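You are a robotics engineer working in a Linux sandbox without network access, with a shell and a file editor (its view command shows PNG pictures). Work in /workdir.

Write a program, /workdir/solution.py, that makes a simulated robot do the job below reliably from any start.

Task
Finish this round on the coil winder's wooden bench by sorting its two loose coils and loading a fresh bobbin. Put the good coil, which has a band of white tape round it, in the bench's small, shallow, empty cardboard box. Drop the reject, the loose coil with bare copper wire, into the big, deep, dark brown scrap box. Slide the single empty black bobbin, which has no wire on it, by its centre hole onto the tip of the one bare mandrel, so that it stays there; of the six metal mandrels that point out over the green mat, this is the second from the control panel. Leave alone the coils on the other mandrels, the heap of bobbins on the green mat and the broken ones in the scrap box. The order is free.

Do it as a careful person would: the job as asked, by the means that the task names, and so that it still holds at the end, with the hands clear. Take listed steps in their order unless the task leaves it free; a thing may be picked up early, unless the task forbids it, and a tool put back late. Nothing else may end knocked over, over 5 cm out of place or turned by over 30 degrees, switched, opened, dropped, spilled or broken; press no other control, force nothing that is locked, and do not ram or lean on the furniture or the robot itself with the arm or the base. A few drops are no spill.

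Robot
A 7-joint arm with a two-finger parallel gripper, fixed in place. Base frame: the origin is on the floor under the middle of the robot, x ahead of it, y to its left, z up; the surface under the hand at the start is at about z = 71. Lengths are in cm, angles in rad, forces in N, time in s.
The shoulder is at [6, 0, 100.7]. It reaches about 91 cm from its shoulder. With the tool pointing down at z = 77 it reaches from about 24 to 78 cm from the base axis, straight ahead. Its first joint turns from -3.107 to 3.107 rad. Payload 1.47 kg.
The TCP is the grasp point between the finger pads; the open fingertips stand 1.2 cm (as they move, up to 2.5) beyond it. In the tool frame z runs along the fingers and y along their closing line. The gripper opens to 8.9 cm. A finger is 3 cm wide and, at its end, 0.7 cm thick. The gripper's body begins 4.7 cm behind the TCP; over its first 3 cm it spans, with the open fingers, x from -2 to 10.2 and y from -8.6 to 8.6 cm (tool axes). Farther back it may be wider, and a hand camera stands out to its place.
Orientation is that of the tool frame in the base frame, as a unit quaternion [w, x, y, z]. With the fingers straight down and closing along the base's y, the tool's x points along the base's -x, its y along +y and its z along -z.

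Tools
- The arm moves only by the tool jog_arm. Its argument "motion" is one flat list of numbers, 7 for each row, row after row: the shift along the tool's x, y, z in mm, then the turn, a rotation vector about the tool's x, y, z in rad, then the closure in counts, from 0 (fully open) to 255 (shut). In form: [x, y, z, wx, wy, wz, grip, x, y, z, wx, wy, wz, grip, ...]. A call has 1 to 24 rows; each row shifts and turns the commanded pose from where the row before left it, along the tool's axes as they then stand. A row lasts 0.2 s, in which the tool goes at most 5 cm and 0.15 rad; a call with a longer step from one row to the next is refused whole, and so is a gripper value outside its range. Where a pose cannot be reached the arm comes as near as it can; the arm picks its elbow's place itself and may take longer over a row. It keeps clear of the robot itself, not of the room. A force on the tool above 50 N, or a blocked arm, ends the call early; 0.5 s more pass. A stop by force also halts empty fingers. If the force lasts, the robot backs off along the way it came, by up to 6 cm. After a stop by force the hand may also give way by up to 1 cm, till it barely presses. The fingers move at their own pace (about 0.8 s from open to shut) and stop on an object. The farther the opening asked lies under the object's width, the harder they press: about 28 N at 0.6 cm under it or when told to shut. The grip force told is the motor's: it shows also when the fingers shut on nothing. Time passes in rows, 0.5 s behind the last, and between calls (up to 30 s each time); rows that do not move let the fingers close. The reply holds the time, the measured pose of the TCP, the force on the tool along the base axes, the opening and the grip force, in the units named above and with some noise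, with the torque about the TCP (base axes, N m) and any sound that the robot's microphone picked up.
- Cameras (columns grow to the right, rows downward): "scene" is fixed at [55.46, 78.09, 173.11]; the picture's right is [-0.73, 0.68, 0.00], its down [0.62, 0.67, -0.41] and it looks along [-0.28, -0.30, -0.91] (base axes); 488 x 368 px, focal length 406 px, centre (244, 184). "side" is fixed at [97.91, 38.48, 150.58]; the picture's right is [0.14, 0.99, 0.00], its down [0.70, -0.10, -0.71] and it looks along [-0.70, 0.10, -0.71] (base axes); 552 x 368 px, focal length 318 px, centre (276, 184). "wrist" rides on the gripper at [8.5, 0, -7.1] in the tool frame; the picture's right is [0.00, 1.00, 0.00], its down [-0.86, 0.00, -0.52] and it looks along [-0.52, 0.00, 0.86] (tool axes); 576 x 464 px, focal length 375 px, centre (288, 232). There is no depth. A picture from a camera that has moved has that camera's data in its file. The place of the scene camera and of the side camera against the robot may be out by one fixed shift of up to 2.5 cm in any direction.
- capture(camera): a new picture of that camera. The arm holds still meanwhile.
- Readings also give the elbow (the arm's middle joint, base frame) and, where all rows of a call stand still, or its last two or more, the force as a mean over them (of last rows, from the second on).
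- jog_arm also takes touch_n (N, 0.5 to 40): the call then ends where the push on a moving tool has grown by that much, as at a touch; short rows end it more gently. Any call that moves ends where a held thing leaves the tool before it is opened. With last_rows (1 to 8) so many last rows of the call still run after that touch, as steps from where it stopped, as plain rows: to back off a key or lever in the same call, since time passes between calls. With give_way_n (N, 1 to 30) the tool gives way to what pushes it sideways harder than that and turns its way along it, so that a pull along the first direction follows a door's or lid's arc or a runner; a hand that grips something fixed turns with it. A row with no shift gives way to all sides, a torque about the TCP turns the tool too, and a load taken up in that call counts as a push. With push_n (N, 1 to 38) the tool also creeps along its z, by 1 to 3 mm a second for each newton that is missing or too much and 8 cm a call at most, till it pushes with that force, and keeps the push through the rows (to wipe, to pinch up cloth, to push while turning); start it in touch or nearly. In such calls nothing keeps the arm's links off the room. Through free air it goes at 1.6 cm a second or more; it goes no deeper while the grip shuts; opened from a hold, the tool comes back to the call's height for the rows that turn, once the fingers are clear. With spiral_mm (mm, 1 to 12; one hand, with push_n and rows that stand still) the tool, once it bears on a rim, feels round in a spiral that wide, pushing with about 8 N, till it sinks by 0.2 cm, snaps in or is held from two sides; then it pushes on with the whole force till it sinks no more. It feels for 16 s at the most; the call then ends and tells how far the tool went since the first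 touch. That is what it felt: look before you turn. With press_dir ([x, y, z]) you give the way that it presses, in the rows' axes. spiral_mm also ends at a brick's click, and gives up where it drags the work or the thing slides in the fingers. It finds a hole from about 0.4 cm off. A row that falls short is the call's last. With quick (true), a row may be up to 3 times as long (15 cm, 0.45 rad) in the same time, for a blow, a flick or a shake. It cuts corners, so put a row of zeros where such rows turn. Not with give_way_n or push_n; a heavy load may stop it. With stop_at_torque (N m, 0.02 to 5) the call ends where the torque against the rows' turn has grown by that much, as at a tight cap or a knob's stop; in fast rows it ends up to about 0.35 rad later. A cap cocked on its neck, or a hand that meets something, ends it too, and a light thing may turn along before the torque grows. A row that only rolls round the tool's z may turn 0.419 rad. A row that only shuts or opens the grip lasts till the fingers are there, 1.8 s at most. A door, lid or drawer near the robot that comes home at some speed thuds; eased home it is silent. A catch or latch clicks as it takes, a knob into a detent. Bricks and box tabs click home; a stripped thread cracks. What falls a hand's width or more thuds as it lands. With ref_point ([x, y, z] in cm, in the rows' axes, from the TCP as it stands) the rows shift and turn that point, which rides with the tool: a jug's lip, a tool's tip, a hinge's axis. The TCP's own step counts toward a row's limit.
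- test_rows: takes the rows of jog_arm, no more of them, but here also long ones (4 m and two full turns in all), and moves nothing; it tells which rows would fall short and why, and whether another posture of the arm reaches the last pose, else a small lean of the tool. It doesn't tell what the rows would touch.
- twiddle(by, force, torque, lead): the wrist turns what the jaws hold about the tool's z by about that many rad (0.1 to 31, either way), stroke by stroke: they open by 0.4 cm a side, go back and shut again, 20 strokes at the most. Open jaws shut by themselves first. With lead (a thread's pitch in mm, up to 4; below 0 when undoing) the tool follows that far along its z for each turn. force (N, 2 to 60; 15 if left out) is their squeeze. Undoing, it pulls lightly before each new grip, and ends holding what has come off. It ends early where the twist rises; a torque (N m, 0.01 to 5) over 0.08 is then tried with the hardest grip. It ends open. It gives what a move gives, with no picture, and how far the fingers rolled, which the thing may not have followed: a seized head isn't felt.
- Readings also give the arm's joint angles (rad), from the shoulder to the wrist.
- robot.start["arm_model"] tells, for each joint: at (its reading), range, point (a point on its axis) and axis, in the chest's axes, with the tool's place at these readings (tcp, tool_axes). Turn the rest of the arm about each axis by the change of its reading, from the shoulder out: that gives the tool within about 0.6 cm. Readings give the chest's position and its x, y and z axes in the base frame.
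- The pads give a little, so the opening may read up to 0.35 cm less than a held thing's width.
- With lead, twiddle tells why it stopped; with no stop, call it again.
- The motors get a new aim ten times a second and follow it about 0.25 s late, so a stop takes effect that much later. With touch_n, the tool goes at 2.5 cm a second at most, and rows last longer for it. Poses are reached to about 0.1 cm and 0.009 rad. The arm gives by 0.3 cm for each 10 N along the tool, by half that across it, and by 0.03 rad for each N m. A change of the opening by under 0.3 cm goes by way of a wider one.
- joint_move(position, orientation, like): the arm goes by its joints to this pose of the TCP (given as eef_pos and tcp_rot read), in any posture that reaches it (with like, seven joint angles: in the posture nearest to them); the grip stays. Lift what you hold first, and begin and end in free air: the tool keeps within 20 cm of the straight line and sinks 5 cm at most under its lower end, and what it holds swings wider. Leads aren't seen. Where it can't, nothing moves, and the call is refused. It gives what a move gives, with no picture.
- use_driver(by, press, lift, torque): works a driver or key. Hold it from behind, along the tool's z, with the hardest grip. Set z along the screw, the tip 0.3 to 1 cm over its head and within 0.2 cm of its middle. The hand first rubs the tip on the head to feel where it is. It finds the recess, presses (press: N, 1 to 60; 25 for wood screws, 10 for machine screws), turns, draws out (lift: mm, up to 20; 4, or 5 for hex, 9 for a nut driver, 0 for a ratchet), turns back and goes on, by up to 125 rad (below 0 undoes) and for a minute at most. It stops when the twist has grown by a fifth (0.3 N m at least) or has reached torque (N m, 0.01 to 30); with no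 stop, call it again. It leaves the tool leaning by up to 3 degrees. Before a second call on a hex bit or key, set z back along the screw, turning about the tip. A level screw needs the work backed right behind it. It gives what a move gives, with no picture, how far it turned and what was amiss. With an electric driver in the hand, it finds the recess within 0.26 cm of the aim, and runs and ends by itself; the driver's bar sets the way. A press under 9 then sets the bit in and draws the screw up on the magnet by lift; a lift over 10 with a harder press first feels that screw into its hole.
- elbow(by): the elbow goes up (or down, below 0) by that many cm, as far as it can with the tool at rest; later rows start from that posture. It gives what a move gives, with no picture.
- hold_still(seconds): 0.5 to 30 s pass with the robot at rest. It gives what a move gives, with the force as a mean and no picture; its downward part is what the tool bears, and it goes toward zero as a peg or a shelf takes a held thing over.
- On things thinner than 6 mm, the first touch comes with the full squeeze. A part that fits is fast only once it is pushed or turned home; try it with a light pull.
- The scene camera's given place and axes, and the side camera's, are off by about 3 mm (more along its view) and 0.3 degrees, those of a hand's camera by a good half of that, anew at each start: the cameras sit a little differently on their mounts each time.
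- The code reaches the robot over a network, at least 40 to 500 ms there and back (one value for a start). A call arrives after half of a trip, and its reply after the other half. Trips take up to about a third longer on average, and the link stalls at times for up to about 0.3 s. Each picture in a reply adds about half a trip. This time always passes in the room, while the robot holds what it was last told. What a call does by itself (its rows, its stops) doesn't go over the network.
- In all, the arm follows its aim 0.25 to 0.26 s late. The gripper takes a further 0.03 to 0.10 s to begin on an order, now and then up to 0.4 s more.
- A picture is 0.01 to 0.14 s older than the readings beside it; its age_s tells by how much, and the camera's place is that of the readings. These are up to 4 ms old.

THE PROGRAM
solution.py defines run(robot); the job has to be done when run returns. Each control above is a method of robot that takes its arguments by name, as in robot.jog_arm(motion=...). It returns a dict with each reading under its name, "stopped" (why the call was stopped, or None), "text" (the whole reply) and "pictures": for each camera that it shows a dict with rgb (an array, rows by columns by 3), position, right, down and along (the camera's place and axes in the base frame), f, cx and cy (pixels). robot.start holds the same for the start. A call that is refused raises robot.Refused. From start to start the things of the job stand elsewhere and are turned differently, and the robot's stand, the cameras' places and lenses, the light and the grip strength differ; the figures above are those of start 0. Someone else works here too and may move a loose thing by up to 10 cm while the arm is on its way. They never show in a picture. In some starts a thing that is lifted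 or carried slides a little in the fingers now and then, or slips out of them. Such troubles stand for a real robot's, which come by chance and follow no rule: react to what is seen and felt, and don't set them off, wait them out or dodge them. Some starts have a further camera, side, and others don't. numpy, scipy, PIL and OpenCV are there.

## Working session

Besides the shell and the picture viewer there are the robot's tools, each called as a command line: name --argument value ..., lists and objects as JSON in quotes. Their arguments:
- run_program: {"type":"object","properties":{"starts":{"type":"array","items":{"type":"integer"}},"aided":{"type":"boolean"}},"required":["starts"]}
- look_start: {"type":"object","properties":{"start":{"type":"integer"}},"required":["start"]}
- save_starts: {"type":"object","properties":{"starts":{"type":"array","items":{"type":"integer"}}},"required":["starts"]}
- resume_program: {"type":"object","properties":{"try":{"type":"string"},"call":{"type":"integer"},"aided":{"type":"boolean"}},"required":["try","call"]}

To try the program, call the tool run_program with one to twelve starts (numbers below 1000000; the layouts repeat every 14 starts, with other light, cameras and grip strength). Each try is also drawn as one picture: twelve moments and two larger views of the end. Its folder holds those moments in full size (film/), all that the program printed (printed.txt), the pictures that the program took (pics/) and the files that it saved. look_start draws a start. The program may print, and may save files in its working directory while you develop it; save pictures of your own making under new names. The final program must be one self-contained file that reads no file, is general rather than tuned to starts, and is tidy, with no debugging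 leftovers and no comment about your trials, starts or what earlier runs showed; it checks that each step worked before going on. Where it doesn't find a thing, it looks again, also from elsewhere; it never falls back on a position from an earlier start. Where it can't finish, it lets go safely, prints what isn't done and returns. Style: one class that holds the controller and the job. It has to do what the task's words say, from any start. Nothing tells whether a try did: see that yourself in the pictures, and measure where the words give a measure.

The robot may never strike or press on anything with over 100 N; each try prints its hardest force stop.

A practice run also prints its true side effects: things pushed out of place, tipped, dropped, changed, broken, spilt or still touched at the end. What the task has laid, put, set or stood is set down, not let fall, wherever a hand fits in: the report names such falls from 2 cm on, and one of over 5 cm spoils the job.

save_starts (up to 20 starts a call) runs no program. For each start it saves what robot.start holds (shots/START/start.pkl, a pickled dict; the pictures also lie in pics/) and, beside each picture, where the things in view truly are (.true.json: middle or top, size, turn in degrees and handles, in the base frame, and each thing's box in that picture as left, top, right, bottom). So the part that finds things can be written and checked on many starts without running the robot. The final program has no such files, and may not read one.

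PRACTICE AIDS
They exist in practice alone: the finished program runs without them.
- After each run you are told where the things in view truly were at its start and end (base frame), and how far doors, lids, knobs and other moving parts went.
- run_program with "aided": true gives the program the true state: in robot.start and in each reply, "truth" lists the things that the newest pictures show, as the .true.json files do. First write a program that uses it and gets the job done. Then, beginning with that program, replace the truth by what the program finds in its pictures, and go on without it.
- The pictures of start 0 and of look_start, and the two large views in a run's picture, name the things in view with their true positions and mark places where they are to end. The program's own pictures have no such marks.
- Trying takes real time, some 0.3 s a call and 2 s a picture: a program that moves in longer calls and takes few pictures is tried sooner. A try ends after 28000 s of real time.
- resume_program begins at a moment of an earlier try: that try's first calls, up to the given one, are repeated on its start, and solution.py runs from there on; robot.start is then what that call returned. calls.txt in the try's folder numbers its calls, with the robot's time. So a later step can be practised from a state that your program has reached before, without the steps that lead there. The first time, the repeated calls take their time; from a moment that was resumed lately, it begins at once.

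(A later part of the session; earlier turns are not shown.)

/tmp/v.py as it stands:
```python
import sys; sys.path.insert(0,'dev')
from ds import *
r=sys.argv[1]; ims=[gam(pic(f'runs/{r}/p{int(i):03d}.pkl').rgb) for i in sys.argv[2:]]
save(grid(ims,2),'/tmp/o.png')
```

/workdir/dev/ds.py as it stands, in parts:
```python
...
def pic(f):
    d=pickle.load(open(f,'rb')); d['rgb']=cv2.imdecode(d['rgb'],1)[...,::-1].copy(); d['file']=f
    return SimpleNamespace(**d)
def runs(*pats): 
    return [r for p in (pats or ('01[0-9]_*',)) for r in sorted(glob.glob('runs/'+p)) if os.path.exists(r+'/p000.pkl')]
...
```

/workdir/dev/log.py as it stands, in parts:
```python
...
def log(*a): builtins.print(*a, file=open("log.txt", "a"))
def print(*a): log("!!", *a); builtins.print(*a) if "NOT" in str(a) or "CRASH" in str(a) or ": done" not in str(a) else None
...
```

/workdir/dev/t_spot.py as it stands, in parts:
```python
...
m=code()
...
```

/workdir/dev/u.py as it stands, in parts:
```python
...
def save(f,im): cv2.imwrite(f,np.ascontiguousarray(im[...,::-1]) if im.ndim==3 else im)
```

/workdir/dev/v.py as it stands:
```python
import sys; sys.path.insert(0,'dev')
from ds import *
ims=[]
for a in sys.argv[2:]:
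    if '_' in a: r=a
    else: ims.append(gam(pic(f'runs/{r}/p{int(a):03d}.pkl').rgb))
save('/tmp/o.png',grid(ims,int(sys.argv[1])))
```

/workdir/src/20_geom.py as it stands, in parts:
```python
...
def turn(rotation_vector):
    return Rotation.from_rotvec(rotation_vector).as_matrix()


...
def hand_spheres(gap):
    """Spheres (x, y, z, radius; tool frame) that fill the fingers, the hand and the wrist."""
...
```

run_program --starts '[1000,2001,3002,4003,5004,6005,7006,8007,9008,10009,11010,12011]'

```text
start 1000: the program ran to its end; ended at 264 s after 137 calls; force stops 0; side effects: none; picture: runs/030_start1000/film.png
truly, at the start (base frame, cm): taped coil middle [40.6, 48.2, 71.9], turned -158.0 degrees; empty packing box middle [51.4, 34.0, 74.5], turned -24.0 degrees; loosely wound reject coil middle [33.4, 45.2, 71.9], turned -120.0 degrees; brown scrap box middle [9.8, 62.3, 78.0], turned -17.0 degrees; empty bobbin middle [36.2, 28.0, 71.9], turned -56.0 degrees; second side A mandrel top [37.6, 74.8, 94.1], turned 0.0 degrees; tape strip middle [40.2, 65.8, 80.0], turned 3.0 degrees; tape strip middle [41.8, 65.6, 80.0], turned 3.0 degrees; tape strip middle [43.2, 66.0, 80.0], turned 3.0 degrees; tape strip middle [44.6, 65.8, 80.0], turned 3.0 degrees; tape strip middle [46.1, 65.7, 80.0], turned 3.0 degrees; tape strip middle [47.7, 65.9, 80.0], turned 4.0 degrees; wound coil middle [27.6, 74.8, 93.7], turned 0.0 degrees; wound coil middle [47.6, 74.8, 93.7], turned 0.0 degrees; tape strip length middle [44.6, 67.0, 80.0], turned to -0.1 degrees (shut 0.0, open 110.0); tape strip length middle [46.1, 66.9, 80.0], turned to -0.1 degrees (shut 0.0, open 110.0)
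truly, at the end (base frame, cm): taped coil middle [51.2, 34.0, 72.3], turned 179.0 degrees; empty packing box middle [51.4, 34.0, 74.5], turned -24.0 degrees; loosely wound reject coil middle [7.8, 61.1, 72.3], turned -152.0 degrees; brown scrap box middle [9.8, 62.3, 78.0], turned -17.0 degrees; empty bobbin middle [37.6, 74.9, 93.7], turned 0.0 degrees; second side A mandrel top [37.6, 74.8, 94.1], turned 0.0 degrees; tape strip middle [38.8, 65.7, 80.0], turned 3.0 degrees; tape strip middle [41.8, 65.6, 80.0], turned 3.0 degrees; wound coil middle [27.6, 74.8, 93.7], turned 0.0 degrees; tape strip middle [52.0, 65.7, 80.0], turned 4.0 degrees; tape strip length middle [50.5, 67.1, 80.0], turned to -0.1 degrees (shut 0.0, open 110.0); tape strip middle [53.5, 65.7, 80.0], turned 4.0 degrees; tape strip length middle [49.0, 68.3, 80.0], turned to 0.1 degrees (shut 0.0, open 110.0); wound coil middle [47.6, 74.8, 93.7], turned 0.0 degrees; tape strip length middle [53.4, 67.0, 80.0], turned to -0.1 degrees (shut 0.0, open 110.0); broken bobbin middle [11.3, 56.1, 72.3], turned -21.0 degrees
truly, parts that move: tape strip length turns from 0 (shut) to 110 (open) degrees: -0.1 at the start, -0.1 to -0.1 on the way, -0.1 at the end; tape strip length turns from 0 (shut) to 110 (open) degrees: -0.1 at the start, -0.1 to -0.1 on the way, -0.1 at the end; tape strip length turns from 0 (shut) to 110 (open) degrees: -0.1 at the start, -0.1 to -0.1 on the way, -0.1 at the end; tape strip length turns from 0 (shut) to 110 (open) degrees: -0.1 at the start, -0.1 to -0.1 on the way, -0.1 at the end; tape strip length turns from 0 (shut) to 110 (open) degrees: -0.1 at the start, -0.1 to -0.1 on the way, -0.1 at the end; tape strip length turns from 0 (shut) to 110 (open) degrees: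 -0.1 at the start, -0.1 to -0.1 on the way, -0.1 at the end; tape strip length turns from 0 (shut) to 110 (open) degrees: -0.1 at the start, -0.1 to -0.1 on the way, -0.1 at the end; tape strip length turns from 0 (shut) to 110 (open) degrees: 0.1 at the start, 0.1 to 0.1 on the way, 0.1 at the end

start 2001: the program ran to its end; ended at 249 s after 143 calls; force stops 0; side effects: none; picture: runs/030_start2001/film.png
truly, at the start (base frame, cm): taped coil middle [34.8, 41.3, 71.9], turned 136.0 degrees; empty packing box middle [50.6, 34.0, 74.5], turned 7.0 degrees; loosely wound reject coil middle [12.6, 35.6, 71.9], turned 23.0 degrees; brown scrap box middle [6.4, 55.6, 78.0], turned -105.0 degrees; empty bobbin middle [26.2, 32.3, 71.9], turned 40.0 degrees; second side A mandrel top [32.6, 74.8, 94.1], turned 0.0 degrees; emergency stop knob middle [-5.5, 76.0, 94.6], slid to 0.0 (shut 0.0, open 0.7); yellow reset button middle [-1.3, 78.0, 93.5], slid to -0.0 (shut 0.0, open 0.4); red stop button middle [2.9, 79.1, 93.3], slid to -0.0 (shut 0.0, open 0.4); green start button middle [7.5, 80.4, 93.1], slid to -0.0 (shut 0.0, open 0.4); broken bobbin middle [0.2, 53.9, 72.3], turned -109.0 degrees; turret clamp lever middle [13.0, 77.2, 91.4], turned to -0.0 degrees (shut 0.0, open 55.0); broken bobbin middle [9.0, 48.7, 72.3], turned -29.0 degrees
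truly, at the end (base frame, cm): taped coil middle [50.7, 33.9, 72.3], turned 118.0 degrees; empty packing box middle [50.6, 34.0, 74.5], turned 7.0 degrees; loosely wound reject coil middle [4.6, 57.6, 72.3], turned -142.0 degrees; brown scrap box middle [6.4, 55.6, 78.0], turned -105.0 degrees; empty bobbin middle [32.6, 74.9, 93.7], turned 0.0 degrees; second side A mandrel top [32.6, 74.8, 94.1], turned 0.0 degrees; tape strip middle [33.8, 65.7, 80.0], turned 3.0 degrees; tape strip middle [36.8, 65.6, 80.0], turned 3.0 degrees; broken bobbin middle [9.0, 48.7, 72.3], turned -29.0 degrees; wound coil middle [22.6, 74.8, 93.7], turned 0.0 degrees; broken bobbin middle [8.8, 54.1, 72.3], turned -69.0 degrees; tape strip middle [47.0, 65.7, 80.0], turned 4.0 degrees; tape strip middle [48.5, 65.7, 80.0], turned 4.0 degrees; wound coil middle [42.6, 74.8, 93.7], turned 0.0 degrees
truly, parts that move: emergency stop knob slides from 0 (shut) to 7 (open) mm: 0 at the start, 0 to 0 on the way, 0 at the end; yellow reset button slides from 0 (shut) to 4 (open) mm: -0 at the start, -0 to -0 on the way, -0 at the end; red stop button slides from 0 (shut) to 4 (open) mm: -0 at the start, -0 to -0 on the way, -0 at the end; green start button slides from 0 (shut) to 4 (open) mm: -0 at the start, -0 to -0 on the way, -0 at the end; turret clamp lever turns from 0 (shut) to 55 (open) degrees: -0 at the start, -0 to -0 on the way, -0 at the end; tape strip length turns from 0 (shut) to 110 (open) degrees: -0.1 at the start, -0.1 to -0.1 on the way, -0.1 at the end; tape strip length turns from 0 (shut) to 110 (open) degrees: -0.1 at the start, -0.1 to -0.1 on the way, -0.1 at the end; tape strip length turns from 0 (shut) to 110 (open) degrees: -0.1 at the start, -0.1 to -0.1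 on the way, -0.1 at the end

start 3002: the program ran to its end; ended at 261 s after 137 calls; force stops 0; side effects: none; picture: runs/030_start3002/film.png
truly, at the start (base frame, cm): taped coil middle [40.6, 48.2, 71.9], turned -158.0 degrees; empty packing box middle [51.4, 34.0, 74.5], turned -24.0 degrees; loosely wound reject coil middle [33.4, 45.2, 71.9], turned -120.0 degrees; brown scrap box middle [9.8, 62.3, 78.0], turned -17.0 degrees; empty bobbin middle [36.2, 28.0, 71.9], turned -56.0 degrees; second side A mandrel top [37.6, 74.8, 94.1], turned 0.0 degrees; emergency stop knob middle [-0.5, 76.0, 94.6], slid to 0.0 (shut 0.0, open 0.7)
truly, at the end (base frame, cm): taped coil middle [51.4, 34.1, 72.3], turned 179.0 degrees; empty packing box middle [51.4, 34.0, 74.5], turned -24.0 degrees; loosely wound reject coil middle [5.5, 61.4, 72.3], turned -173.0 degrees; brown scrap box middle [9.8, 62.3, 78.0], turned -17.0 degrees; empty bobbin middle [37.6, 74.9, 93.7], turned 0.0 degrees; second side A mandrel top [37.6, 74.8, 94.1], turned 0.0 degrees; wound coil middle [27.6, 74.8, 93.7], turned 0.0 degrees; wound coil middle [47.6, 74.8, 93.7], turned 0.0 degrees; broken bobbin middle [11.3, 56.1, 72.3], turned -21.0 degrees
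truly, parts that move: emergency stop knob slides from 0 (shut) to 7 (open) mm: 0 at the start, 0 to 0 on the way, 0 at the end; yellow reset button slides from 0 (shut) to 4 (open) mm: -0 at the start, -0 to -0 on the way, -0 at the end; turret clamp lever turns from 0 (shut) to 55 (open) degrees: -0 at the start, -0 to -0 on the way, -0 at the end; red stop button slides from 0 (shut) to 4 (open) mm: -0 at the start, -0 to -0 on the way, -0 at the end; green start button slides from 0 (shut) to 4 (open) mm: -0 at the start, -0 to -0 on the way, -0 at the end; tape strip length turns from 0 (shut) to 110 (open) degrees: -0.1 at the start, -0.1 to -0.1 on the way, -0.1 at the end; tape strip length turns from 0 (shut) to 110 (open) degrees: -0.1 at the start, -0.1 to -0.1 on the way, -0.1 at the end; tape strip length turns from 0 (shut) to 110 (open) degrees: -0.1 at the start, -0.1 to -0.1 on the way, -0.1 at the end

start 4003: the program ran to its end; ended at 259 s after 146 calls; force stops 0; side effects: none; picture: runs/030_start4003/film.png
truly, at the start (base frame, cm): taped coil middle [34.8, 41.3, 71.9], turned 136.0 degrees; empty packing box middle [50.6, 34.0, 74.5], turned 7.0 degrees; loosely wound reject coil middle [12.6, 35.6, 71.9], turned 23.0 degrees; brown scrap box middle [6.4, 55.6, 78.0], turned -105.0 degrees; empty bobbin middle [26.2, 32.3, 71.9], turned 40.0 degrees; second side A mandrel top [32.6, 74.8, 94.1], turned 0.0 degrees; broken bobbin middle [9.0, 48.7, 72.3], turned -29.0 degrees; emergency stop knob middle [-5.5, 76.0, 94.6], slid to 0.0 (shut 0.0, open 0.7); wound coil middle [22.6, 74.8, 93.7], turned 0.0 degrees; broken bobbin middle [8.8, 54.1, 72.3], turned -69.0 degrees; turret clamp lever middle [13.0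, 77.2, 91.4], turned to -0.0 degrees (shut 0.0, open 55.0); broken bobbin middle [0.2, 53.9, 72.3], turned -109.0 degrees; yellow reset button middle [-1.3, 78.0, 93.5], slid to -0.0 (shut 0.0, open 0.4); red stop button middle [2.9, 79.1, 93.3], slid to -0.0 (shut 0.0, open 0.4); tape strip middle [23.7, 65.7, 80.0], turned 4.0 degrees; green start button middle [7.5, 80.4, 93.1], slid to -0.0 (shut 0.0, open 0.4)
truly, at the end (base frame, cm): taped coil middle [50.5, 34.2, 72.3], turned 120.0 degrees; empty packing box middle [50.6, 34.0, 74.5], turned 7.0 degrees; loosely wound reject coil middle [4.8, 59.5, 72.3], turned -155.0 degrees; brown scrap box middle [6.4, 55.6, 78.0], turned -105.0 degrees; empty bobbin middle [32.6, 74.9, 93.7], turned 0.0 degrees; second side A mandrel top [32.6, 74.8, 94.1], turned 0.0 degrees; tape strip middle [33.8, 65.7, 80.0], turned 3.0 degrees; tape strip middle [36.8, 65.6, 80.0], turned 3.0 degrees; broken bobbin middle [9.0, 48.7, 72.3], turned -29.0 degrees; wound coil middle [22.6, 74.8, 93.7], turned 0.0 degrees; broken bobbin middle [8.8, 54.1, 72.3], turned -69.0 degrees; tape strip middle [47.0, 65.7, 80.0], turned 4.0 degrees; wound coil middle [42.6, 74.8, 93.7], turned 0.0 degrees
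truly, parts that move: emergency stop knob slides from 0 (shut) to 7 (open) mm: 0 at the start, 0 to 0 on the way, 0 at the end; turret clamp lever turns from 0 (shut) to 55 (open) degrees: -0 at the start, -0 to -0 on the way, -0 at the end; yellow reset button slides from 0 (shut) to 4 (open) mm: -0 at the start, -0 to -0 on the way, -0 at the end; red stop button slides from 0 (shut) to 4 (open) mm: -0 at the start, -0 to -0 on the way, -0 at the end; green start button slides from 0 (shut) to 4 (open) mm: -0 at the start, -0 to -0 on the way, -0 at the end; tape strip length turns from 0 (shut) to 110 (open) degrees: -0.1 at the start, -0.1 to -0.1 on the way, -0.1 at the end; tape strip length turns from 0 (shut) to 110 (open) degrees: -0.1 at the start, -0.1 to -0.1 on the way, -0.1 at the end; tape strip length turns from 0 (shut) to 110 (open) degrees: -0.1 at the start, -0.1 to -0.1 on the way, -0.1 at the end

start 5004: the program ran to its end; ended at 267 s after 161 calls; force stops 0; side effects: none; picture: runs/030_start5004/film.png
truly, at the start (base frame, cm): taped coil middle [40.6, 48.2, 71.9], turned -158.0 degrees; empty packing box middle [51.4, 34.0, 74.5], turned -24.0 degrees; loosely wound reject coil middle [33.4, 45.2, 71.9], turned -120.0 degrees; brown scrap box middle [9.8, 62.3, 78.0], turned -17.0 degrees; empty bobbin middle [36.2, 28.0, 71.9], turned -56.0 degrees; second side A mandrel top [37.6, 74.8, 94.1], turned 0.0 degrees
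truly, at the end (base frame, cm): taped coil middle [51.6, 34.0, 72.3], turned 179.0 degrees; empty packing box middle [51.4, 34.0, 74.5], turned -24.0 degrees; loosely wound reject coil middle [6.5, 61.3, 72.3], turned -174.0 degrees; brown scrap box middle [9.9, 62.3, 78.0], turned -17.0 degrees; empty bobbin middle [37.6, 74.9, 93.7], turned 0.0 degrees; second side A mandrel top [37.6, 74.8, 94.1], turned 0.0 degrees; wound coil middle [27.6, 74.8, 93.7], turned 0.0 degrees; wound coil middle [47.6, 74.8, 93.7], turned 0.0 degrees; broken bobbin middle [11.3, 56.1, 72.3], turned -21.0 degrees
truly, parts that move: tape strip length turns from 0 (shut) to 110 (open) degrees: -0.1 at the start, -0.1 to -0.1 on the way, -0.1 at the end; emergency stop knob slides from 0 (shut) to 7 (open) mm: 0 at the start, 0 to 0 on the way, 0 at the end; turret clamp lever turns from 0 (shut) to 55 (open) degrees: -0 at the start, -0 to -0 on the way, -0 at the end; yellow reset button slides from 0 (shut) to 4 (open) mm: -0 at the start, -0 to -0 on the way, -0 at the end; red stop button slides from 0 (shut) to 4 (open) mm: -0 at the start, -0 to -0 on the way, -0 at the end; green start button slides from 0 (shut) to 4 (open) mm: -0 at the start, -0 to -0 on the way, -0 at the end; tape strip length turns from 0 (shut) to 110 (open) degrees: -0.1 at the start, -0.1 to -0.1 on the way, -0.1 at the end; tape strip length turns from 0 (shut) to 110 (open) degrees: -0.1 at the start, -0.1 to -0.1 on the way, -0.1 at the end

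start 6005: the program ran to its end; ended at 300 s after 141 calls; force stops 0; side effects: none; picture: runs/030_start6005/film.png
truly, at the start (base frame, cm): taped coil middle [34.8, 41.3, 71.9], turned 136.0 degrees; empty packing box middle [50.6, 34.0, 74.5], turned 7.0 degrees; loosely wound reject coil middle [12.6, 35.6, 71.9], turned 23.0 degrees; brown scrap box middle [6.4, 55.6, 78.0], turned -105.0 degrees; empty bobbin middle [26.2, 32.3, 71.9], turned 40.0 degrees; second side A mandrel top [32.6, 74.8, 94.1], turned 0.0 degrees; wound coil middle [42.6, 74.8, 93.7], turned 0.0 degrees; wound coil middle [22.6, 74.8, 93.7], turned 0.0 degrees; tape strip middle [33.8, 65.7, 80.0], turned 3.0 degrees; tape strip middle [36.8, 65.6, 80.0], turned 3.0 degrees; tape strip middle [35.2, 65.8, 80.0], turned 3.0 degrees; tape strip middle [32.4, 65.9, 80.0], turned 4.0 degrees; tape strip middle [30.9, 65.9, 80.0], turned 4.0 degrees; tape strip middle [29.4, 65.8, 80.0], turned 4.0 degrees; tape strip middle [38.2, 66.0, 80.0], turned 3.0 degrees; tape strip middle [39.6, 65.8, 80.0], turned 3.0 degrees
truly, at the end (base frame, cm): taped coil middle [50.6, 33.9, 72.3], turned 119.0 degrees; empty packing box middle [50.6, 34.0, 74.5], turned 7.0 degrees; loosely wound reject coil middle [4.6, 59.4, 72.3], turned -123.0 degrees; brown scrap box middle [6.4, 55.6, 78.0], turned -105.0 degrees; empty bobbin middle [32.6, 74.9, 93.7], turned 0.0 degrees; second side A mandrel top [32.6, 74.8, 94.1], turned 0.0 degrees; tape strip middle [36.8, 65.6, 80.0], turned 3.0 degrees; broken bobbin middle [9.0, 48.7, 72.3], turned -29.0 degrees; wound coil middle [22.6, 74.8, 93.7], turned 0.0 degrees; broken bobbin middle [8.8, 54.1, 72.3], turned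 -69.0 degrees; tape strip middle [47.0, 65.7, 80.0], turned 4.0 degrees; tape strip middle [48.5, 65.7, 80.0], turned 4.0 degrees; wound coil middle [42.6, 74.8, 93.7], turned 0.0 degrees
truly, parts that move: tape strip length turns from 0 (shut) to 110 (open) degrees: -0.1 at the start, -0.1 to -0.1 on the way, -0.1 at the end; tape strip length turns from 0 (shut) to 110 (open) degrees: -0.1 at the start, -0.1 to -0.1 on the way, -0.1 at the end; tape strip length turns from 0 (shut) to 110 (open) degrees: -0.1 at the start, -0.1 to -0.1 on the way, -0.1 at the end; tape strip length turns from 0 (shut) to 110 (open) degrees: -0.1 at the start, -0.1 to -0.1 on the way, -0.1 at the end; tape strip length turns from 0 (shut) to 110 (open) degrees: -0.1 at the start, -0.1 to -0.1 on the way, -0.1 at the end; emergency stop knob slides from 0 (shut) to 7 (open) mm: 0 at the start, 0 to 0 on the way, 0 at the end; turret clamp lever turns from 0 (shut) to 55 (open) degrees: -0 at the start, -0 to -0 on the way, -0 at the end; yellow reset button slides from 0 (shut) to 4 (open) mm: -0 at the start, -0 to -0 on the way, -0 at the end

start 7006: the program ran to its end; ended at 257 s after 140 calls; force stops 0; side effects: none; picture: runs/030_start7006/film.png
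truly, at the start (base frame, cm): taped coil middle [40.6, 48.2, 71.9], turned -158.0 degrees; empty packing box middle [51.4, 34.0, 74.5], turned -24.0 degrees; loosely wound reject coil middle [33.4, 45.2, 71.9], turned -120.0 degrees; brown scrap box middle [9.8, 62.3, 78.0], turned -17.0 degrees; empty bobbin middle [36.2, 28.0, 71.9], turned -56.0 degrees; second side A mandrel top [37.6, 74.8, 94.1], turned 0.0 degrees; emergency stop knob middle [-0.5, 76.0, 94.6], slid to 0.0 (shut 0.0, open 0.7); yellow reset button middle [3.7, 78.0, 93.5], slid to -0.0 (shut 0.0, open 0.4); red stop button middle [7.9, 79.1, 93.3], slid to -0.0 (shut 0.0, open 0.4); green start button middle [12.5, 80.4, 93.1], slid to -0.0 (shut 0.0, open 0.4); turret clamp lever middle [18.0, 77.2, 91.4], turned to -0.0 degrees (shut 0.0, open 55.0); broken bobbin middle [11.3, 56.1, 72.3], turned -21.0 degrees; wound coil middle [27.6, 74.8, 93.7], turned 0.0 degrees; broken bobbin middle [11.4, 64.6, 72.3], turned 19.0 degrees
truly, at the end (base frame, cm): taped coil middle [51.3, 33.9, 72.3], turned 179.0 degrees; empty packing box middle [51.4, 34.0, 74.5], turned -24.0 degrees; loosely wound reject coil middle [6.2, 61.4, 72.3], turned -174.0 degrees; brown scrap box middle [9.8, 62.3, 78.0], turned -17.0 degrees; empty bobbin middle [37.6, 74.9, 93.7], turned 0.0 degrees; second side A mandrel top [37.6, 74.8, 94.1], turned 0.0 degrees; tape strip middle [34.4, 65.8, 80.0], turned 4.0 degrees; tape strip middle [38.8, 65.7, 80.0], turned 3.0 degrees; tape strip middle [35.9, 65.9, 80.0], turned 4.0 degrees; tape strip middle [37.4, 65.9, 80.0], turned 4.0 degrees; tape strip middle [40.2, 65.8, 80.0], turned 3.0 degrees; tape strip middle [28.7, 65.7, 80.0], turned 4.0 degrees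; tape strip middle [41.8, 65.6, 80.0], turned 3.0 degrees; tape strip length middle [34.3, 67.0, 80.0], turned to -0.1 degrees (shut 0.0, open 110.0); tape strip middle [43.2, 66.0, 80.0], turned 3.0 degrees; tape strip length middle [32.9, 67.1, 80.0], turned to -0.1 degrees (shut 0.0, open 110.0)
truly, parts that move: emergency stop knob slides from 0 (shut) to 7 (open) mm: 0 at the start, 0 to 0 on the way, 0 at the end; yellow reset button slides from 0 (shut) to 4 (open) mm: -0 at the start, -0 to -0 on the way, -0 at the end; red stop button slides from 0 (shut) to 4 (open) mm: -0 at the start, -0 to -0 on the way, -0 at the end; green start button slides from 0 (shut) to 4 (open) mm: -0 at the start, -0 to -0 on the way, -0 at the end; turret clamp lever turns from 0 (shut) to 55 (open) degrees: -0 at the start, -0 to -0 on the way, -0 at the end; tape strip length turns from 0 (shut) to 110 (open) degrees: -0.1 at the start, -0.1 to -0.1 on the way, -0.1 at the end; tape strip length turns from 0 (shut) to 110 (open) degrees: -0.1 at the start, -0.1 to -0.1 on the way, -0.1 at the end; tape strip length turns from 0 (shut) to 110 (open) degrees: -0.1 at the start, -0.1 to -0.1 on the way, -0.1 at the end

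start 8007: the program ran to its end; ended at 280 s after 149 calls; force stops 0; side effects: none; picture: runs/030_start8007/film.png
truly, at the start (base frame, cm): taped coil middle [34.8, 41.3, 71.9], turned 136.0 degrees; empty packing box middle [50.6, 34.0, 74.5], turned 7.0 degrees; loosely wound reject coil middle [12.6, 35.6, 71.9], turned 23.0 degrees; brown scrap box middle [6.4, 55.6, 78.0], turned -105.0 degrees; empty bobbin middle [26.2, 32.3, 71.9], turned 40.0 degrees; second side A mandrel top [32.6, 74.8, 94.1], turned 0.0 degrees; emergency stop knob middle [-5.5, 76.0, 94.6], slid to 0.0 (shut 0.0, open 0.7); yellow reset button middle [-1.3, 78.0, 93.5], slid to -0.0 (shut 0.0, open 0.4)
truly, at the end (base frame, cm): taped coil middle [50.7, 34.0, 72.3], turned 120.0 degrees; empty packing box middle [50.6, 34.0, 74.5], turned 7.0 degrees; loosely wound reject coil middle [4.5, 57.4, 72.3], turned -150.0 degrees; brown scrap box middle [6.4, 55.6, 78.0], turned -105.0 degrees; empty bobbin middle [32.6, 74.9, 93.7], turned 0.0 degrees; second side A mandrel top [32.6, 74.8, 94.1], turned 0.0 degrees; tape strip middle [29.4, 65.8, 80.0], turned 4.0 degrees; tape strip middle [33.8, 65.7, 80.0], turned 3.0 degrees; tape strip middle [30.9, 65.9, 80.0], turned 4.0 degrees; tape strip middle [32.4, 65.9, 80.0], turned 4.0 degrees; tape strip middle [28.0, 65.9, 80.0], turned 4.0 degrees; tape strip middle [35.2, 65.8, 80.0], turned 3.0 degrees; tape strip middle [25.1, 65.9, 80.0], turned 4.0 degrees; tape strip middle [23.7, 65.7, 80.0], turned 4.0 degrees; tape strip middle [36.8, 65.6, 80.0], turned 3.0 degrees; tape strip length middle [33.7, 66.9, 80.0], turned to -0.1 degrees (shut 0.0, open 110.0)
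truly, parts that move: emergency stop knob slides from 0 (shut) to 7 (open) mm: 0 at the start, 0 to 0 on the way, 0 at the end; yellow reset button slides from 0 (shut) to 4 (open) mm: -0 at the start, -0 to -0 on the way, -0 at the end; red stop button slides from 0 (shut) to 4 (open) mm: -0 at the start, -0 to -0 on the way, -0 at the end; turret clamp lever turns from 0 (shut) to 55 (open) degrees: -0 at the start, -0 to -0 on the way, -0 at the end; green start button slides from 0 (shut) to 4 (open) mm: -0 at the start, -0 to -0 on the way, -0 at the end; tape strip length turns from 0 (shut) to 110 (open) degrees: -0.1 at the start, -0.1 to -0.1 on the way, -0.1 at the end; tape strip length turns from 0 (shut) to 110 (open) degrees: -0.1 at the start, -0.1 to -0.1 on the way, -0.1 at the end; tape strip length turns from 0 (shut) to 110 (open) degrees: -0.1 at the start, -0.1 to -0.1 on the way, -0.1 at the end

start 9008: the program ran to its end; ended at 275 s after 140 calls; force stops 0; side effects: none; picture: runs/030_start9008/film.png
truly, at the start (base frame, cm): taped coil middle [40.6, 48.2, 71.9], turned -158.0 degrees; empty packing box middle [51.4, 34.0, 74.5], turned -24.0 degrees; loosely wound reject coil middle [33.4, 45.2, 71.9], turned -120.0 degrees; brown scrap box middle [9.8, 62.3, 78.0], turned -17.0 degrees; empty bobbin middle [36.2, 28.0, 71.9], turned -56.0 degrees; second side A mandrel top [37.6, 74.8, 94.1], turned 0.0 degrees; emergency stop knob middle [-0.5, 76.0, 94.6], slid to 0.0 (shut 0.0, open 0.7); yellow reset button middle [3.7, 78.0, 93.5], slid to -0.0 (shut 0.0, open 0.4); red stop button middle [7.9, 79.1, 93.3], slid to -0.0 (shut 0.0, open 0.4); green start button middle [12.5, 80.4, 93.1], slid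 to -0.0 (shut 0.0, open 0.4); broken bobbin middle [11.3, 56.1, 72.3], turned -21.0 degrees; turret clamp lever middle [18.0, 77.2, 91.4], turned to -0.0 degrees (shut 0.0, open 55.0); broken bobbin middle [11.4, 64.6, 72.3], turned 19.0 degrees; scale tare button middle [-34.2, 69.1, 78.2], slid to -0.0 (shut 0.0, open 0.2)
truly, at the end (base frame, cm): taped coil middle [51.3, 34.2, 72.3], turned 179.0 degrees; empty packing box middle [51.4, 34.0, 74.5], turned -24.0 degrees; loosely wound reject coil middle [6.3, 61.4, 72.3], turned -175.0 degrees; brown scrap box middle [9.8, 62.3, 78.0], turned -17.0 degrees; empty bobbin middle [37.6, 74.9, 93.7], turned 0.0 degrees; second side A mandrel top [37.6, 74.8, 94.1], turned 0.0 degrees; tape strip middle [38.8, 65.7, 80.0], turned 3.0 degrees; tape strip middle [41.8, 65.6, 80.0], turned 3.0 degrees; wound coil middle [27.6, 74.8, 93.7], turned 0.0 degrees; tape strip middle [52.0, 65.7, 80.0], turned 4.0 degrees; tape strip middle [53.5, 65.7, 80.0], turned 4.0 degrees; wound coil middle [47.6, 74.8, 93.7], turned 0.0 degrees; broken bobbin middle [11.3, 56.1, 72.3], turned -21.0 degrees
truly, parts that move: emergency stop knob slides from 0 (shut) to 7 (open) mm: 0 at the start, 0 to 0 on the way, 0 at the end; yellow reset button slides from 0 (shut) to 4 (open) mm: -0 at the start, -0 to -0 on the way, -0 at the end; red stop button slides from 0 (shut) to 4 (open) mm: -0 at the start, -0 to -0 on the way, -0 at the end; green start button slides from 0 (shut) to 4 (open) mm: -0 at the start, -0 to -0 on the way, -0 at the end; turret clamp lever turns from 0 (shut) to 55 (open) degrees: -0 at the start, -0 to -0 on the way, -0 at the end; scale tare button slides from 0 (shut) to 2 (open) mm: -0 at the start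, -0 to -0 on the way, -0 at the end; tape strip length turns from 0 (shut) to 110 (open) degrees: -0.1 at the start, -0.1 to -0.1 on the way, -0.1 at the end; tape strip length turns from 0 (shut) to 110 (open) degrees: -0.1 at the start, -0.1 to -0.1 on the way, -0.1 at the end

start 10009: the program ran to its end; ended at 280 s after 158 calls; force stops 0; side effects: none; picture: runs/030_start10009/film.png
truly, at the start (base frame, cm): taped coil middle [34.8, 41.3, 71.9], turned 136.0 degrees; empty packing box middle [50.6, 34.0, 74.5], turned 7.0 degrees; loosely wound reject coil middle [12.6, 35.6, 71.9], turned 23.0 degrees; brown scrap box middle [6.4, 55.6, 78.0], turned -105.0 degrees; empty bobbin middle [26.2, 32.3, 71.9], turned 40.0 degrees; second side A mandrel top [32.6, 74.8, 94.1], turned 0.0 degrees; broken bobbin middle [9.0, 48.7, 72.3], turned -29.0 degrees; emergency stop knob middle [-5.5, 76.0, 94.6], slid to 0.0 (shut 0.0, open 0.7)
truly, at the end (base frame, cm): taped coil middle [50.6, 33.9, 72.3], turned 118.0 degrees; empty packing box middle [50.6, 34.0, 74.5], turned 7.0 degrees; loosely wound reject coil middle [4.7, 59.1, 72.3], turned -137.0 degrees; brown scrap box middle [6.4, 55.6, 78.0], turned -105.0 degrees; empty bobbin middle [32.6, 74.9, 93.7], turned 0.0 degrees; second side A mandrel top [32.6, 74.8, 94.1], turned 0.0 degrees; tape strip middle [33.8, 65.7, 80.0], turned 3.0 degrees; tape strip middle [36.8, 65.6, 80.0], turned 3.0 degrees; broken bobbin middle [9.0, 48.7, 72.3], turned -29.0 degrees; wound coil middle [22.6, 74.8, 93.7], turned 0.0 degrees; broken bobbin middle [8.8, 54.1, 72.3], turned -69.0 degrees; tape strip middle [47.0, 65.7, 80.0], turned 4.0 degrees; tape strip middle [48.5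, 65.7, 80.0], turned 4.0 degrees; wound coil middle [42.6, 74.8, 93.7], turned 0.0 degrees
truly, parts that move: emergency stop knob slides from 0 (shut) to 7 (open) mm: 0 at the start, 0 to 0 on the way, 0 at the end; turret clamp lever turns from 0 (shut) to 55 (open) degrees: -0 at the start, -0 to -0 on the way, -0 at the end; yellow reset button slides from 0 (shut) to 4 (open) mm: -0 at the start, -0 to -0 on the way, -0 at the end; red stop button slides from 0 (shut) to 4 (open) mm: -0 at the start, -0 to -0 on the way, -0 at the end; green start button slides from 0 (shut) to 4 (open) mm: -0 at the start, -0 to -0 on the way, -0 at the end; tape strip length turns from 0 (shut) to 110 (open) degrees: -0.1 at the start, -0.1 to -0.1 on the way, -0.1 at the end; tape strip length turns from 0 (shut) to 110 (open) degrees: -0.1 at the start, -0.1 to -0.1 on the way, -0.1 at the end; tape strip length turns from 0 (shut) to 110 (open) degrees: -0.1 at the start, -0.1 to -0.1 on the way, -0.1 at the end

start 11010: the program ran to its end; ended at 265 s after 154 calls; force stops 0; side effects: none; picture: runs/030_start11010/film.png
truly, at the start (base frame, cm): taped coil middle [40.6, 48.2, 71.9], turned -158.0 degrees; empty packing box middle [51.4, 34.0, 74.5], turned -24.0 degrees; loosely wound reject coil middle [33.4, 45.2, 71.9], turned -120.0 degrees; brown scrap box middle [9.8, 62.3, 78.0], turned -17.0 degrees; empty bobbin middle [36.2, 28.0, 71.9], turned -56.0 degrees; second side A mandrel top [37.6, 74.8, 94.1], turned 0.0 degrees
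truly, at the end (base frame, cm): taped coil middle [51.1, 34.0, 72.3], turned 179.0 degrees; empty packing box middle [51.4, 34.0, 74.5], turned -24.0 degrees; loosely wound reject coil middle [6.0, 61.5, 72.3], turned -170.0 degrees; brown scrap box middle [9.8, 62.3, 78.0], turned -17.0 degrees; empty bobbin middle [37.6, 74.9, 93.7], turned 0.0 degrees; second side A mandrel top [37.6, 74.8, 94.1], turned 0.0 degrees; tape strip middle [34.4, 65.8, 80.0], turned 4.0 degrees; tape strip middle [38.8, 65.7, 80.0], turned 3.0 degrees; tape strip middle [40.2, 65.8, 80.0], turned 3.0 degrees; tape strip middle [28.7, 65.7, 80.0], turned 4.0 degrees; tape strip middle [41.8, 65.6, 80.0], turned 3.0 degrees; tape strip middle [46.1, 65.7, 80.0], turned 3.0 degrees; wound coil middle [27.6, 74.8, 93.7], turned 0.0 degrees; tape strip middle [52.0, 65.7, 80.0], turned 4.0 degrees; tape strip middle [53.5, 65.7, 80.0], turned 4.0 degrees; wound coil middle [47.6, 74.8, 93.7], turned 0.0 degrees
truly, parts that move: turret clamp lever turns from 0 (shut) to 55 (open) degrees: -0 at the start, -0 to -0 on the way, -0 at the end; emergency stop knob slides from 0 (shut) to 7 (open) mm: 0 at the start, 0 to 0 on the way, 0 at the end; yellow reset button slides from 0 (shut) to 4 (open) mm: -0 at the start, -0 to -0 on the way, -0 at the end; red stop button slides from 0 (shut) to 4 (open) mm: -0 at the start, -0 to -0 on the way, -0 at the end; tape strip length turns from 0 (shut) to 110 (open) degrees: -0.1 at the start, -0.1 to -0.1 on the way, -0.1 at the end; green start button slides from 0 (shut) to 4 (open) mm: -0 at the start, -0 to -0 on the way, -0 at the end; tape strip length turns from 0 (shut) to 110 (open) degrees: -0.1 at the start, -0.1 to -0.1 on the way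, -0.1 at the end; tape strip length turns from 0 (shut) to 110 (open) degrees: -0.1 at the start, -0.1 to -0.1 on the way, -0.1 at the end

start 12011: the program ran to its end; ended at 323 s after 147 calls; force stops 0; side effects: none; picture: runs/030_start12011/film.png
truly, at the start (base frame, cm): taped coil middle [34.8, 41.3, 71.9], turned 136.0 degrees; empty packing box middle [50.6, 34.0, 74.5], turned 7.0 degrees; loosely wound reject coil middle [12.6, 35.6, 71.9], turned 23.0 degrees; brown scrap box middle [6.4, 55.6, 78.0], turned -105.0 degrees; empty bobbin middle [26.2, 32.3, 71.9], turned 40.0 degrees; second side A mandrel top [32.6, 74.8, 94.1], turned 0.0 degrees; wound coil middle [22.6, 74.8, 93.7], turned 0.0 degrees; broken bobbin middle [9.0, 48.7, 72.3], turned -29.0 degrees; turret clamp lever middle [13.0, 77.2, 91.4], turned to -0.0 degrees (shut 0.0, open 55.0); broken bobbin middle [8.8, 54.1, 72.3], turned -69.0 degrees; emergency stop knob middle [-5.5, 76.0, 94.6], slid to 0.0 (shut 0.0, open 0.7); tape strip middle [23.7, 65.7, 80.0], turned 4.0 degrees; yellow reset button middle [-1.3, 78.0, 93.5], slid to -0.0 (shut 0.0, open 0.4); red stop button middle [2.9, 79.1, 93.3], slid to -0.0 (shut 0.0, open 0.4); tape strip middle [25.1, 65.9, 80.0], turned 4.0 degrees; tape strip length middle [23.6, 66.9, 80.0], turned to -0.1 degrees (shut 0.0, open 110.0)
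truly, at the end (base frame, cm): taped coil middle [51.0, 33.9, 72.3], turned 119.0 degrees; empty packing box middle [50.6, 34.0, 74.5], turned 7.0 degrees; loosely wound reject coil middle [4.7, 57.6, 72.3], turned -149.0 degrees; brown scrap box middle [6.4, 55.6, 78.0], turned -105.0 degrees; empty bobbin middle [32.6, 74.9, 93.7], turned 0.0 degrees; second side A mandrel top [32.6, 74.8, 94.1], turned 0.0 degrees; tape strip middle [36.8, 65.6, 80.0], turned 3.0 degrees; broken bobbin middle [9.0, 48.7, 72.3], turned -29.0 degrees; wound coil middle [22.6, 74.8, 93.7], turned 0.0 degrees; tape strip middle [47.0, 65.7, 80.0], turned 4.0 degrees; broken bobbin middle [8.8, 54.1, 72.3], turned -69.0 degrees; wound coil middle [42.6, 74.8, 93.7], turned 0.0 degrees
truly, parts that move: turret clamp lever turns from 0 (shut) to 55 (open) degrees: -0 at the start, -0 to -0 on the way, -0 at the end; emergency stop knob slides from 0 (shut) to 7 (open) mm: 0 at the start, 0 to 0 on the way, 0 at the end; yellow reset button slides from 0 (shut) to 4 (open) mm: -0 at the start, -0 to -0 on the way, -0 at the end; red stop button slides from 0 (shut) to 4 (open) mm: -0 at the start, -0 to -0 on the way, -0 at the end; tape strip length turns from 0 (shut) to 110 (open) degrees: -0.1 at the start, -0.1 to -0.1 on the way, -0.1 at the end; green start button slides from 0 (shut) to 4 (open) mm: -0 at the start, -0 to -0 on the way, -0 at the end; tape strip length turns from 0 (shut) to 110 (open) degrees: -0.1 at the start, -0.1 to -0.1 on the way, -0.1 at the end; tape strip length turns from 0 (shut) to 110 (open) degrees: -0.1 at the start, -0.1 to -0.1 on the way, -0.1 at the end
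```

```bash
cd /workdir; grep -h '!!\|hop failed\|no plans' runs/030_*/log.txt | cut -c1-60 | sort | uniq -c; for d in runs/030_* runs/025_*; do echo $d stops=$(grep -c '\[stop' $d/log.txt) depth=$(grep '   depth' $d/log.txt | awk '{printf "%.2f ",$2}') off=$(grep '   offset' $d/log.txt | sed 's/.*offset \(\[[^]]*\]\).*/\1/' | tr -s ' ' | tr '\n' ' ') scrap=$(grep 'into the scrap' $d/log.txt | sed 's/.*box [0-9]* \(\[[^]]*\]\).*lean \([0-9.]*\) room \([0-9.]*\).*/\1 l\2 r\3/' | tr -s ' '); done | cut -c6-200
```

```text
      1    hop failed [ 1.11  0.01  0.03  1.9   0.2   0.84 -0.52] [ 
      1    hop failed [ 1.12  0.01  0.02  1.91  0.2   0.84 -0.52] [ 
      1    hop failed [ 1.49  0.   -0.    1.94  0.06  0.7  -0.11] [ 
      2    hop failed [ 1.5   0.   -0.    1.94  0.06  0.7  -0.11] [ 
      1    hop failed [ 1.5   0.01 -0.    1.94  0.06  0.7  -0.11] [ 
     12 !! empty bobbin: done
     12 !! good coil: done
     12 !! reject coil: done
030_start1000 stops=2 depth=0.84 1.90 off=[ 0.05 -0.06 -0.55] [-0.04 0.03 0.84] scrap=[-16.96 -3.71 74.02] l0.00 r1.5
030_start10009 stops=1 depth=0.60 1.87 off=[-0.05 0.03 -0.49] [-0.14 0.03 -0.1 ] [-0.02 0.05 -0.46] [0.01 0.01 0.53] scrap=[-14.92 -6.59 77.2 ] l0.40 r2.1
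030_start11010 stops=2 depth=0.69 1.75 off=[-0.02 -0.03 -0.48] [-0.17 0.12 -0.16] [-0.05 -0.03 -0.49] [0.04 0.05 0.57] scrap=[-18.64 -3.38 76.62] l0.00 r1.1
030_start12011 stops=1 depth=0.78 1.92 off=[ 0.06 0.04 -0.48] [ 0.04 -0.05 0.66] scrap=[-15.43 -7.6 78.97] l0.20 r2.3
030_start2001 stops=1 depth=0.64 1.87 off=[-0.02 0.02 -0.53] [ 0.02 -0. 0.57] scrap=[-15.4 -7.63 78.97] l0.20 r2.3
030_start3002 stops=2 depth=0.75 1.93 off=[ 0.02 0.05 -0.55] [-0. 0.03 0.61] scrap=[-18.64 -3.47 76.62] l0.00 r1.1
030_start4003 stops=1 depth=0.64 1.84 off=[-0.01 0.11 -0.56] [-0.01 0.02 0.61] scrap=[-14.98 -6.74 77.2 ] l0.40 r2.1
030_start5004 stops=2 depth=0.70 1.94 off=[-0.07 0.09 -0.5 ] [-0. 0.22 -0.14] [ 0.04 0.01 -0.52] [0.06 0.06 0.52] scrap=[-18.63 -3.53 76.62] l0.00 r1.1
030_start6005 stops=1 depth=0.72 1.91 off=[-0.02 -0.02 -0.55] [-0. -0. 0.7] scrap=[-14.96 -6.62 77.2 ] l0.40 r2.1
030_start7006 stops=2 depth=0.64 1.88 off=[-0.07 -0.05 -0.5 ] [-0.05 0.04 0.61] scrap=[-18.62 -3.44 76.62] l0.00 r1.1
030_start8007 stops=1 depth=0.70 1.92 off=[ 0.03 -0.08 -0.47] [0.06 0.03 0.58] scrap=[-15.41 -7.66 78.97] l0.20 r2.3
030_start9008 stops=2 depth=0.68 2.00 off=[-0.01 0.03 -0.55] [-0.03 -0.01 0.68] scrap=[-18.72 -3.47 76.62] l0.00 r1.1
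025_start412 stops=2 depth=0.51 1.89 off=[-0.01 -0. -0.49] [0.01 0.04 0.51] scrap=[-18.8 -3.61 76.62] l0.00 r1.1
025_start413 stops=2 depth=0.56 1.92 off=[-0.03 -0.11 -0.43] [0.06 0.02 0.67] scrap=[-21.03 -0.46 76.62] l0.00 r1.1
025_start414 stops=2 depth=0.58 1.81 off=[-0.06 -0.09 -0.51] [0.09 0.03 0.53] scrap=[-16.44 -11.97 76.62] l0.00 r1.1
025_start415 stops=1 depth=0.75 1.92 off=[-0.01 -0.04 -0.51] [0.05 0.01 0.65] scrap=[-19.72 -1.14 76.62] l0.00 r1.4
025_start416 stops=1 depth=0.55 1.94 off=[-0.06 0.07 -0.5 ] [-0.05 -0.02 0.59] scrap=[-11.9 1.36 82.97] l0.20 r2.3
025_start417 stops=1 depth=0.73 1.89 off=[-0.02 -0.06 -0.51] [0.03 0.01 0.64] scrap=[-12.73 -1.35 82.62] l0.00 r2.5
025_start418 stops=2 depth=0.76 1.83 off=[ 0.08 -0.01 -0.5 ] [-0.03 0.06 0.73] scrap=[-16.95 -10.53 76.62] l0.00 r1.1
025_start419 stops=1 depth=0.69 1.85 off=[ 0.07 0.04 -0.52] [-0.03 -0.01 0.6 ] scrap=[-14.95 -6.48 77.2 ] l0.40 r2.1
025_start420 stops=1 depth=0.68 1.92 off=[ 0.14 0. -0.51] [ 0.03 -0.02 -0.51] [ 0.03 -0.01 0.58] scrap=[-16.85 3.3 79.2 ] l0.40 r1.1
025_start421 stops=2 depth=0.66 1.86 off=[-0.05 0.02 -0.48] [0.02 0. 0.55] scrap=[-20.31 -11.17 76.62] l0.00 r1.1
025_start422 stops=2 depth=0.81 1.91 off=[-0.01 0.05 -0.48] [0. 0.02 0.68] scrap=[-19.28 1.21 74.37] l0.20 r2.1
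025_start423 stops=1 depth=0.60 1.97 off=[ 0.06 -0. -0.52] [ 0.02 -0. 0.56] scrap=[-25.68 2.03 81.2 ] l0.40 r2.1
```

```bash
cd /workdir; for d in runs/030_start{1000,3002,5004} runs/025_start{413,414,418,421,422}; do grep -A3 'into the scrap' $d/log.txt | grep 'into\|stop' | grep -v box_stands | cut -c1-150; done; python3 dev/v.py 3 030_start5004 11 13 14
```

```text
   into the scrap box 0 [-16.96  -3.71  74.02] tw -1.1 lean 0.00 room 1.5 [ 1.52  0.51  0.03  1.44 -0.01  1.2   1.06]
   [stop 135.8] stopped in row 17: the force on the tool changed by as much  [7.72, 61.11, 74.15] 2.36
   into the scrap box 0 [-18.64  -3.47  76.62] tw -1.5 lean 0.00 room 1.1 [ 1.54  0.53  0.04  1.4  -0.02  1.22  1.48]
   [stop 135.1] stopped in row 12: the force on the tool changed by as much  [6.17, 61.57, 76.83] 2.36
   into the scrap box 0 [-18.63  -3.53  76.62] tw -1.5 lean 0.00 room 1.1 [ 1.54  0.51  0.04  1.42 -0.02  1.21  1.48]
   [stop 128.6] stopped in row 12: the force on the tool changed by as much  [6.36, 61.23, 76.8] 2.35
   into the scrap box 0 [-21.03  -0.46  76.62] tw -1.2 lean 0.00 room 1.1 [ 1.59  0.64  0.02  1.22 -0.02  1.28  1.25]
   [stop 151.7] stopped in row 12: the force on the tool changed by as much  [3.75, 64.28, 76.84] 2.33
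   into the scrap box 0 [-16.44 -11.97  76.62] tw -1.6 lean 0.00 room 1.1 [-0.11 -0.14  0.02  2.27  0.01  1.    1.64]
   [stop 131.1] stopped in row 12: the force on the tool changed by as much  [47.74, -3.54, 76.78] 2.34
   into the scrap box 0 [-16.95 -10.53  76.62] tw -0.8 lean 0.00 room 1.1 [ 1.55  0.27 -0.02  1.78 -0.    1.09  0.77]
   [stop 152.6] stopped in row 12: the force on the tool changed by as much  [7.77, 54.53, 76.82] 2.34
   into the scrap box 0 [-20.31 -11.17  76.62] tw 0.0 lean 0.00 room 1.1 [ 1.56  0.25  0.04  1.8  -0.01  1.09 -0.03]
   [stop 141.9] stopped in row 12: the force on the tool changed by as much  [4.81, 53.93, 76.8] 2.58
   into the scrap box 0 [-19.28   1.21  74.37] tw -1.0 lean 0.20 room 2.1 [-0.11  0.18  0.02  1.96 -0.02  0.81  1.03]
   [stop 135.4] stopped in row 16: the force on the tool changed by as much  [61.31, -5.42, 74.31] 2.53
```

View /tmp/o.png

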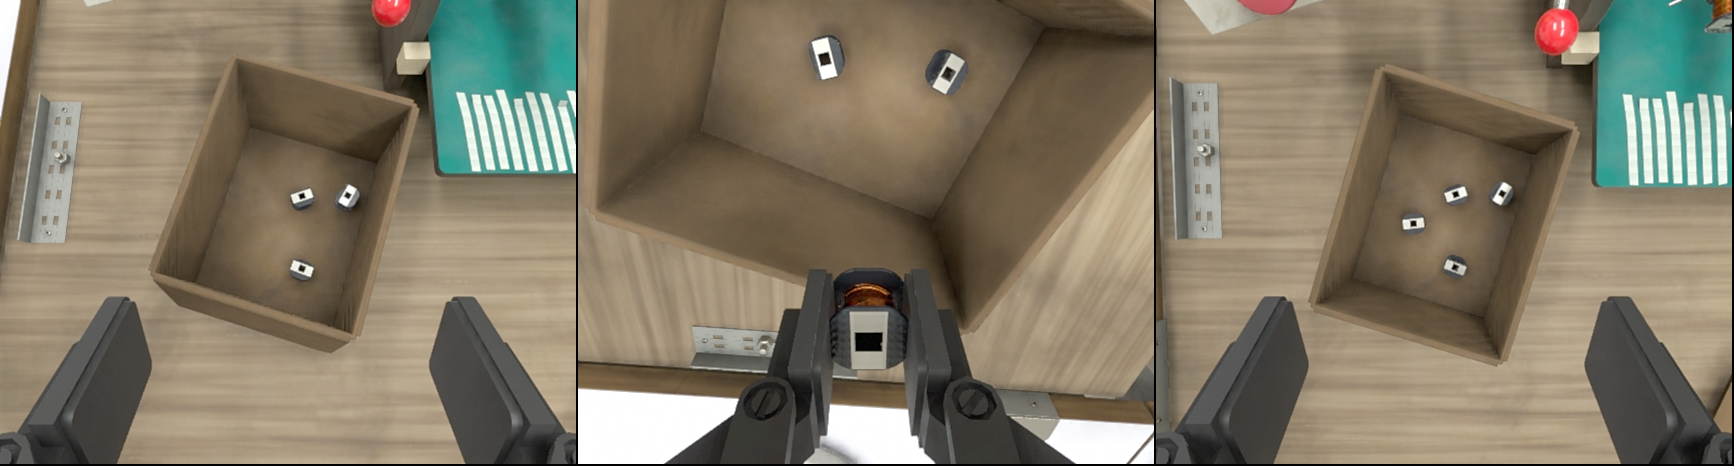

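```bash
cd /workdir; cat > dev/t_rim.py <<'E'
import sys,re; sys.path.insert(0,'dev')
from t_spot import *
im=np.full((600,600,3),255,np.uint8); S=20
P=lambda x,y:(int(250+S*x),int(300+S*y))
for x,y,z,r in m.hand_spheres(2.4):
    if z+r>-9.5 and z-r<-6: cv2.circle(im,P(x,y),int(S*r),(190,190,190),1)
for r in runs('025_*','030_*','01[89]_*'):
    L=open(r+'/log.txt').read().split('\n')
    i=next((i for i,l in enumerate(L) if 'into the scrap' in l),None)
    if i is None: continue
    q=pic(r+'/'+L[i+1].split()[0]+'.pkl'); b=SimpleNamespace(**q.boxes['scrap box'])
    v=np.array(L[i].split('[')[1].split(']')[0].split(),float); low=q.corner+m.turn(q.yaw*m.UP)@v-80*m.UP; low[2]-=0.3
    touch='[stop' in L[i+2]
    if touch: low=np.array(eval(re.search(r'\[[-\d., ]+\]',L[i+2][14:]).group()))
    if touch and low[2]<75: col=(0,0,255)
    else: col=(255,0,0) if touch else (0,160,0)
    if low[2]>78.5: continue
    ix,iy=np.divide(b.inner,2); C=b.centre+np.array([(ix,iy,0),(ix,-iy,0),(-ix,-iy,0),(-ix,iy,0)])@m.turn(b.yaw*m.UP).T
    T=(C-low)@q.pose[1]; print(r[-10:],touch,'%.2f'%low[2],'rim z',T[:,2].round(1))
    cv2.polylines(im,[np.int32([P(*t[:2]) for t in T])],True,col,1)
for k in range(-10,16,2): cv2.putText(im,str(k),P(k,14.5),0,0.35,(0,0,0)); cv2.putText(im,str(k),P(-12,k),0,0.35,(0,0,0))
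save('/tmp/o.png',im)
E
python3 dev/t_rim.py | tail -22
```

```text
5_start413 True 76.84 rim z [-8.1 -8.1 -8.2 -8.2]
5_start414 True 76.78 rim z [-8.2 -8.2 -8.2 -8.3]
5_start415 False 76.32 rim z [-8.7 -8.7 -8.7 -8.6]
5_start418 True 76.82 rim z [-8.2 -8.1 -8.1 -8.3]
5_start419 False 76.90 rim z [ -4.3  -6.4 -12.8 -10.7]
5_start421 True 76.80 rim z [-8.2 -8.2 -8.2 -8.2]
5_start422 True 74.31 rim z [ -9.4  -8.6 -11.8 -12.6]
_start1000 True 74.15 rim z [-10.9 -10.8 -10.8 -10.9]
start10009 False 76.90 rim z [ -4.4  -6.4 -12.7 -10.7]
start11010 True 76.81 rim z [-8.2 -8.2 -8.2 -8.2]
_start3002 True 76.83 rim z [-8.2 -8.1 -8.1 -8.2]
_start4003 False 76.90 rim z [ -4.3  -6.4 -12.8 -10.7]
_start5004 True 76.80 rim z [-8.2 -8.2 -8.2 -8.2]
_start6005 False 76.90 rim z [ -4.3  -6.4 -12.8 -10.7]
_start7006 True 76.82 rim z [-8.2 -8.2 -8.1 -8.2]
_start9008 True 76.82 rim z [-8.2 -8.2 -8.2 -8.2]
8_start400 True 76.83 rim z [-8.1 -8.2 -8.2 -8.2]
8_start401 False 76.32 rim z [-8.7 -8.7 -8.7 -8.7]
9_start403 True 76.80 rim z [-8.3 -8.2 -8.2 -8.2]
9_start404 True 76.81 rim z [-8.2 -8.2 -8.2 -8.2]
9_start405 False 76.90 rim z [ -4.3  -6.4 -12.8 -10.7]
9_start407 True 76.84 rim z [-8.1 -8.1 -8.2 -8.2]
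```

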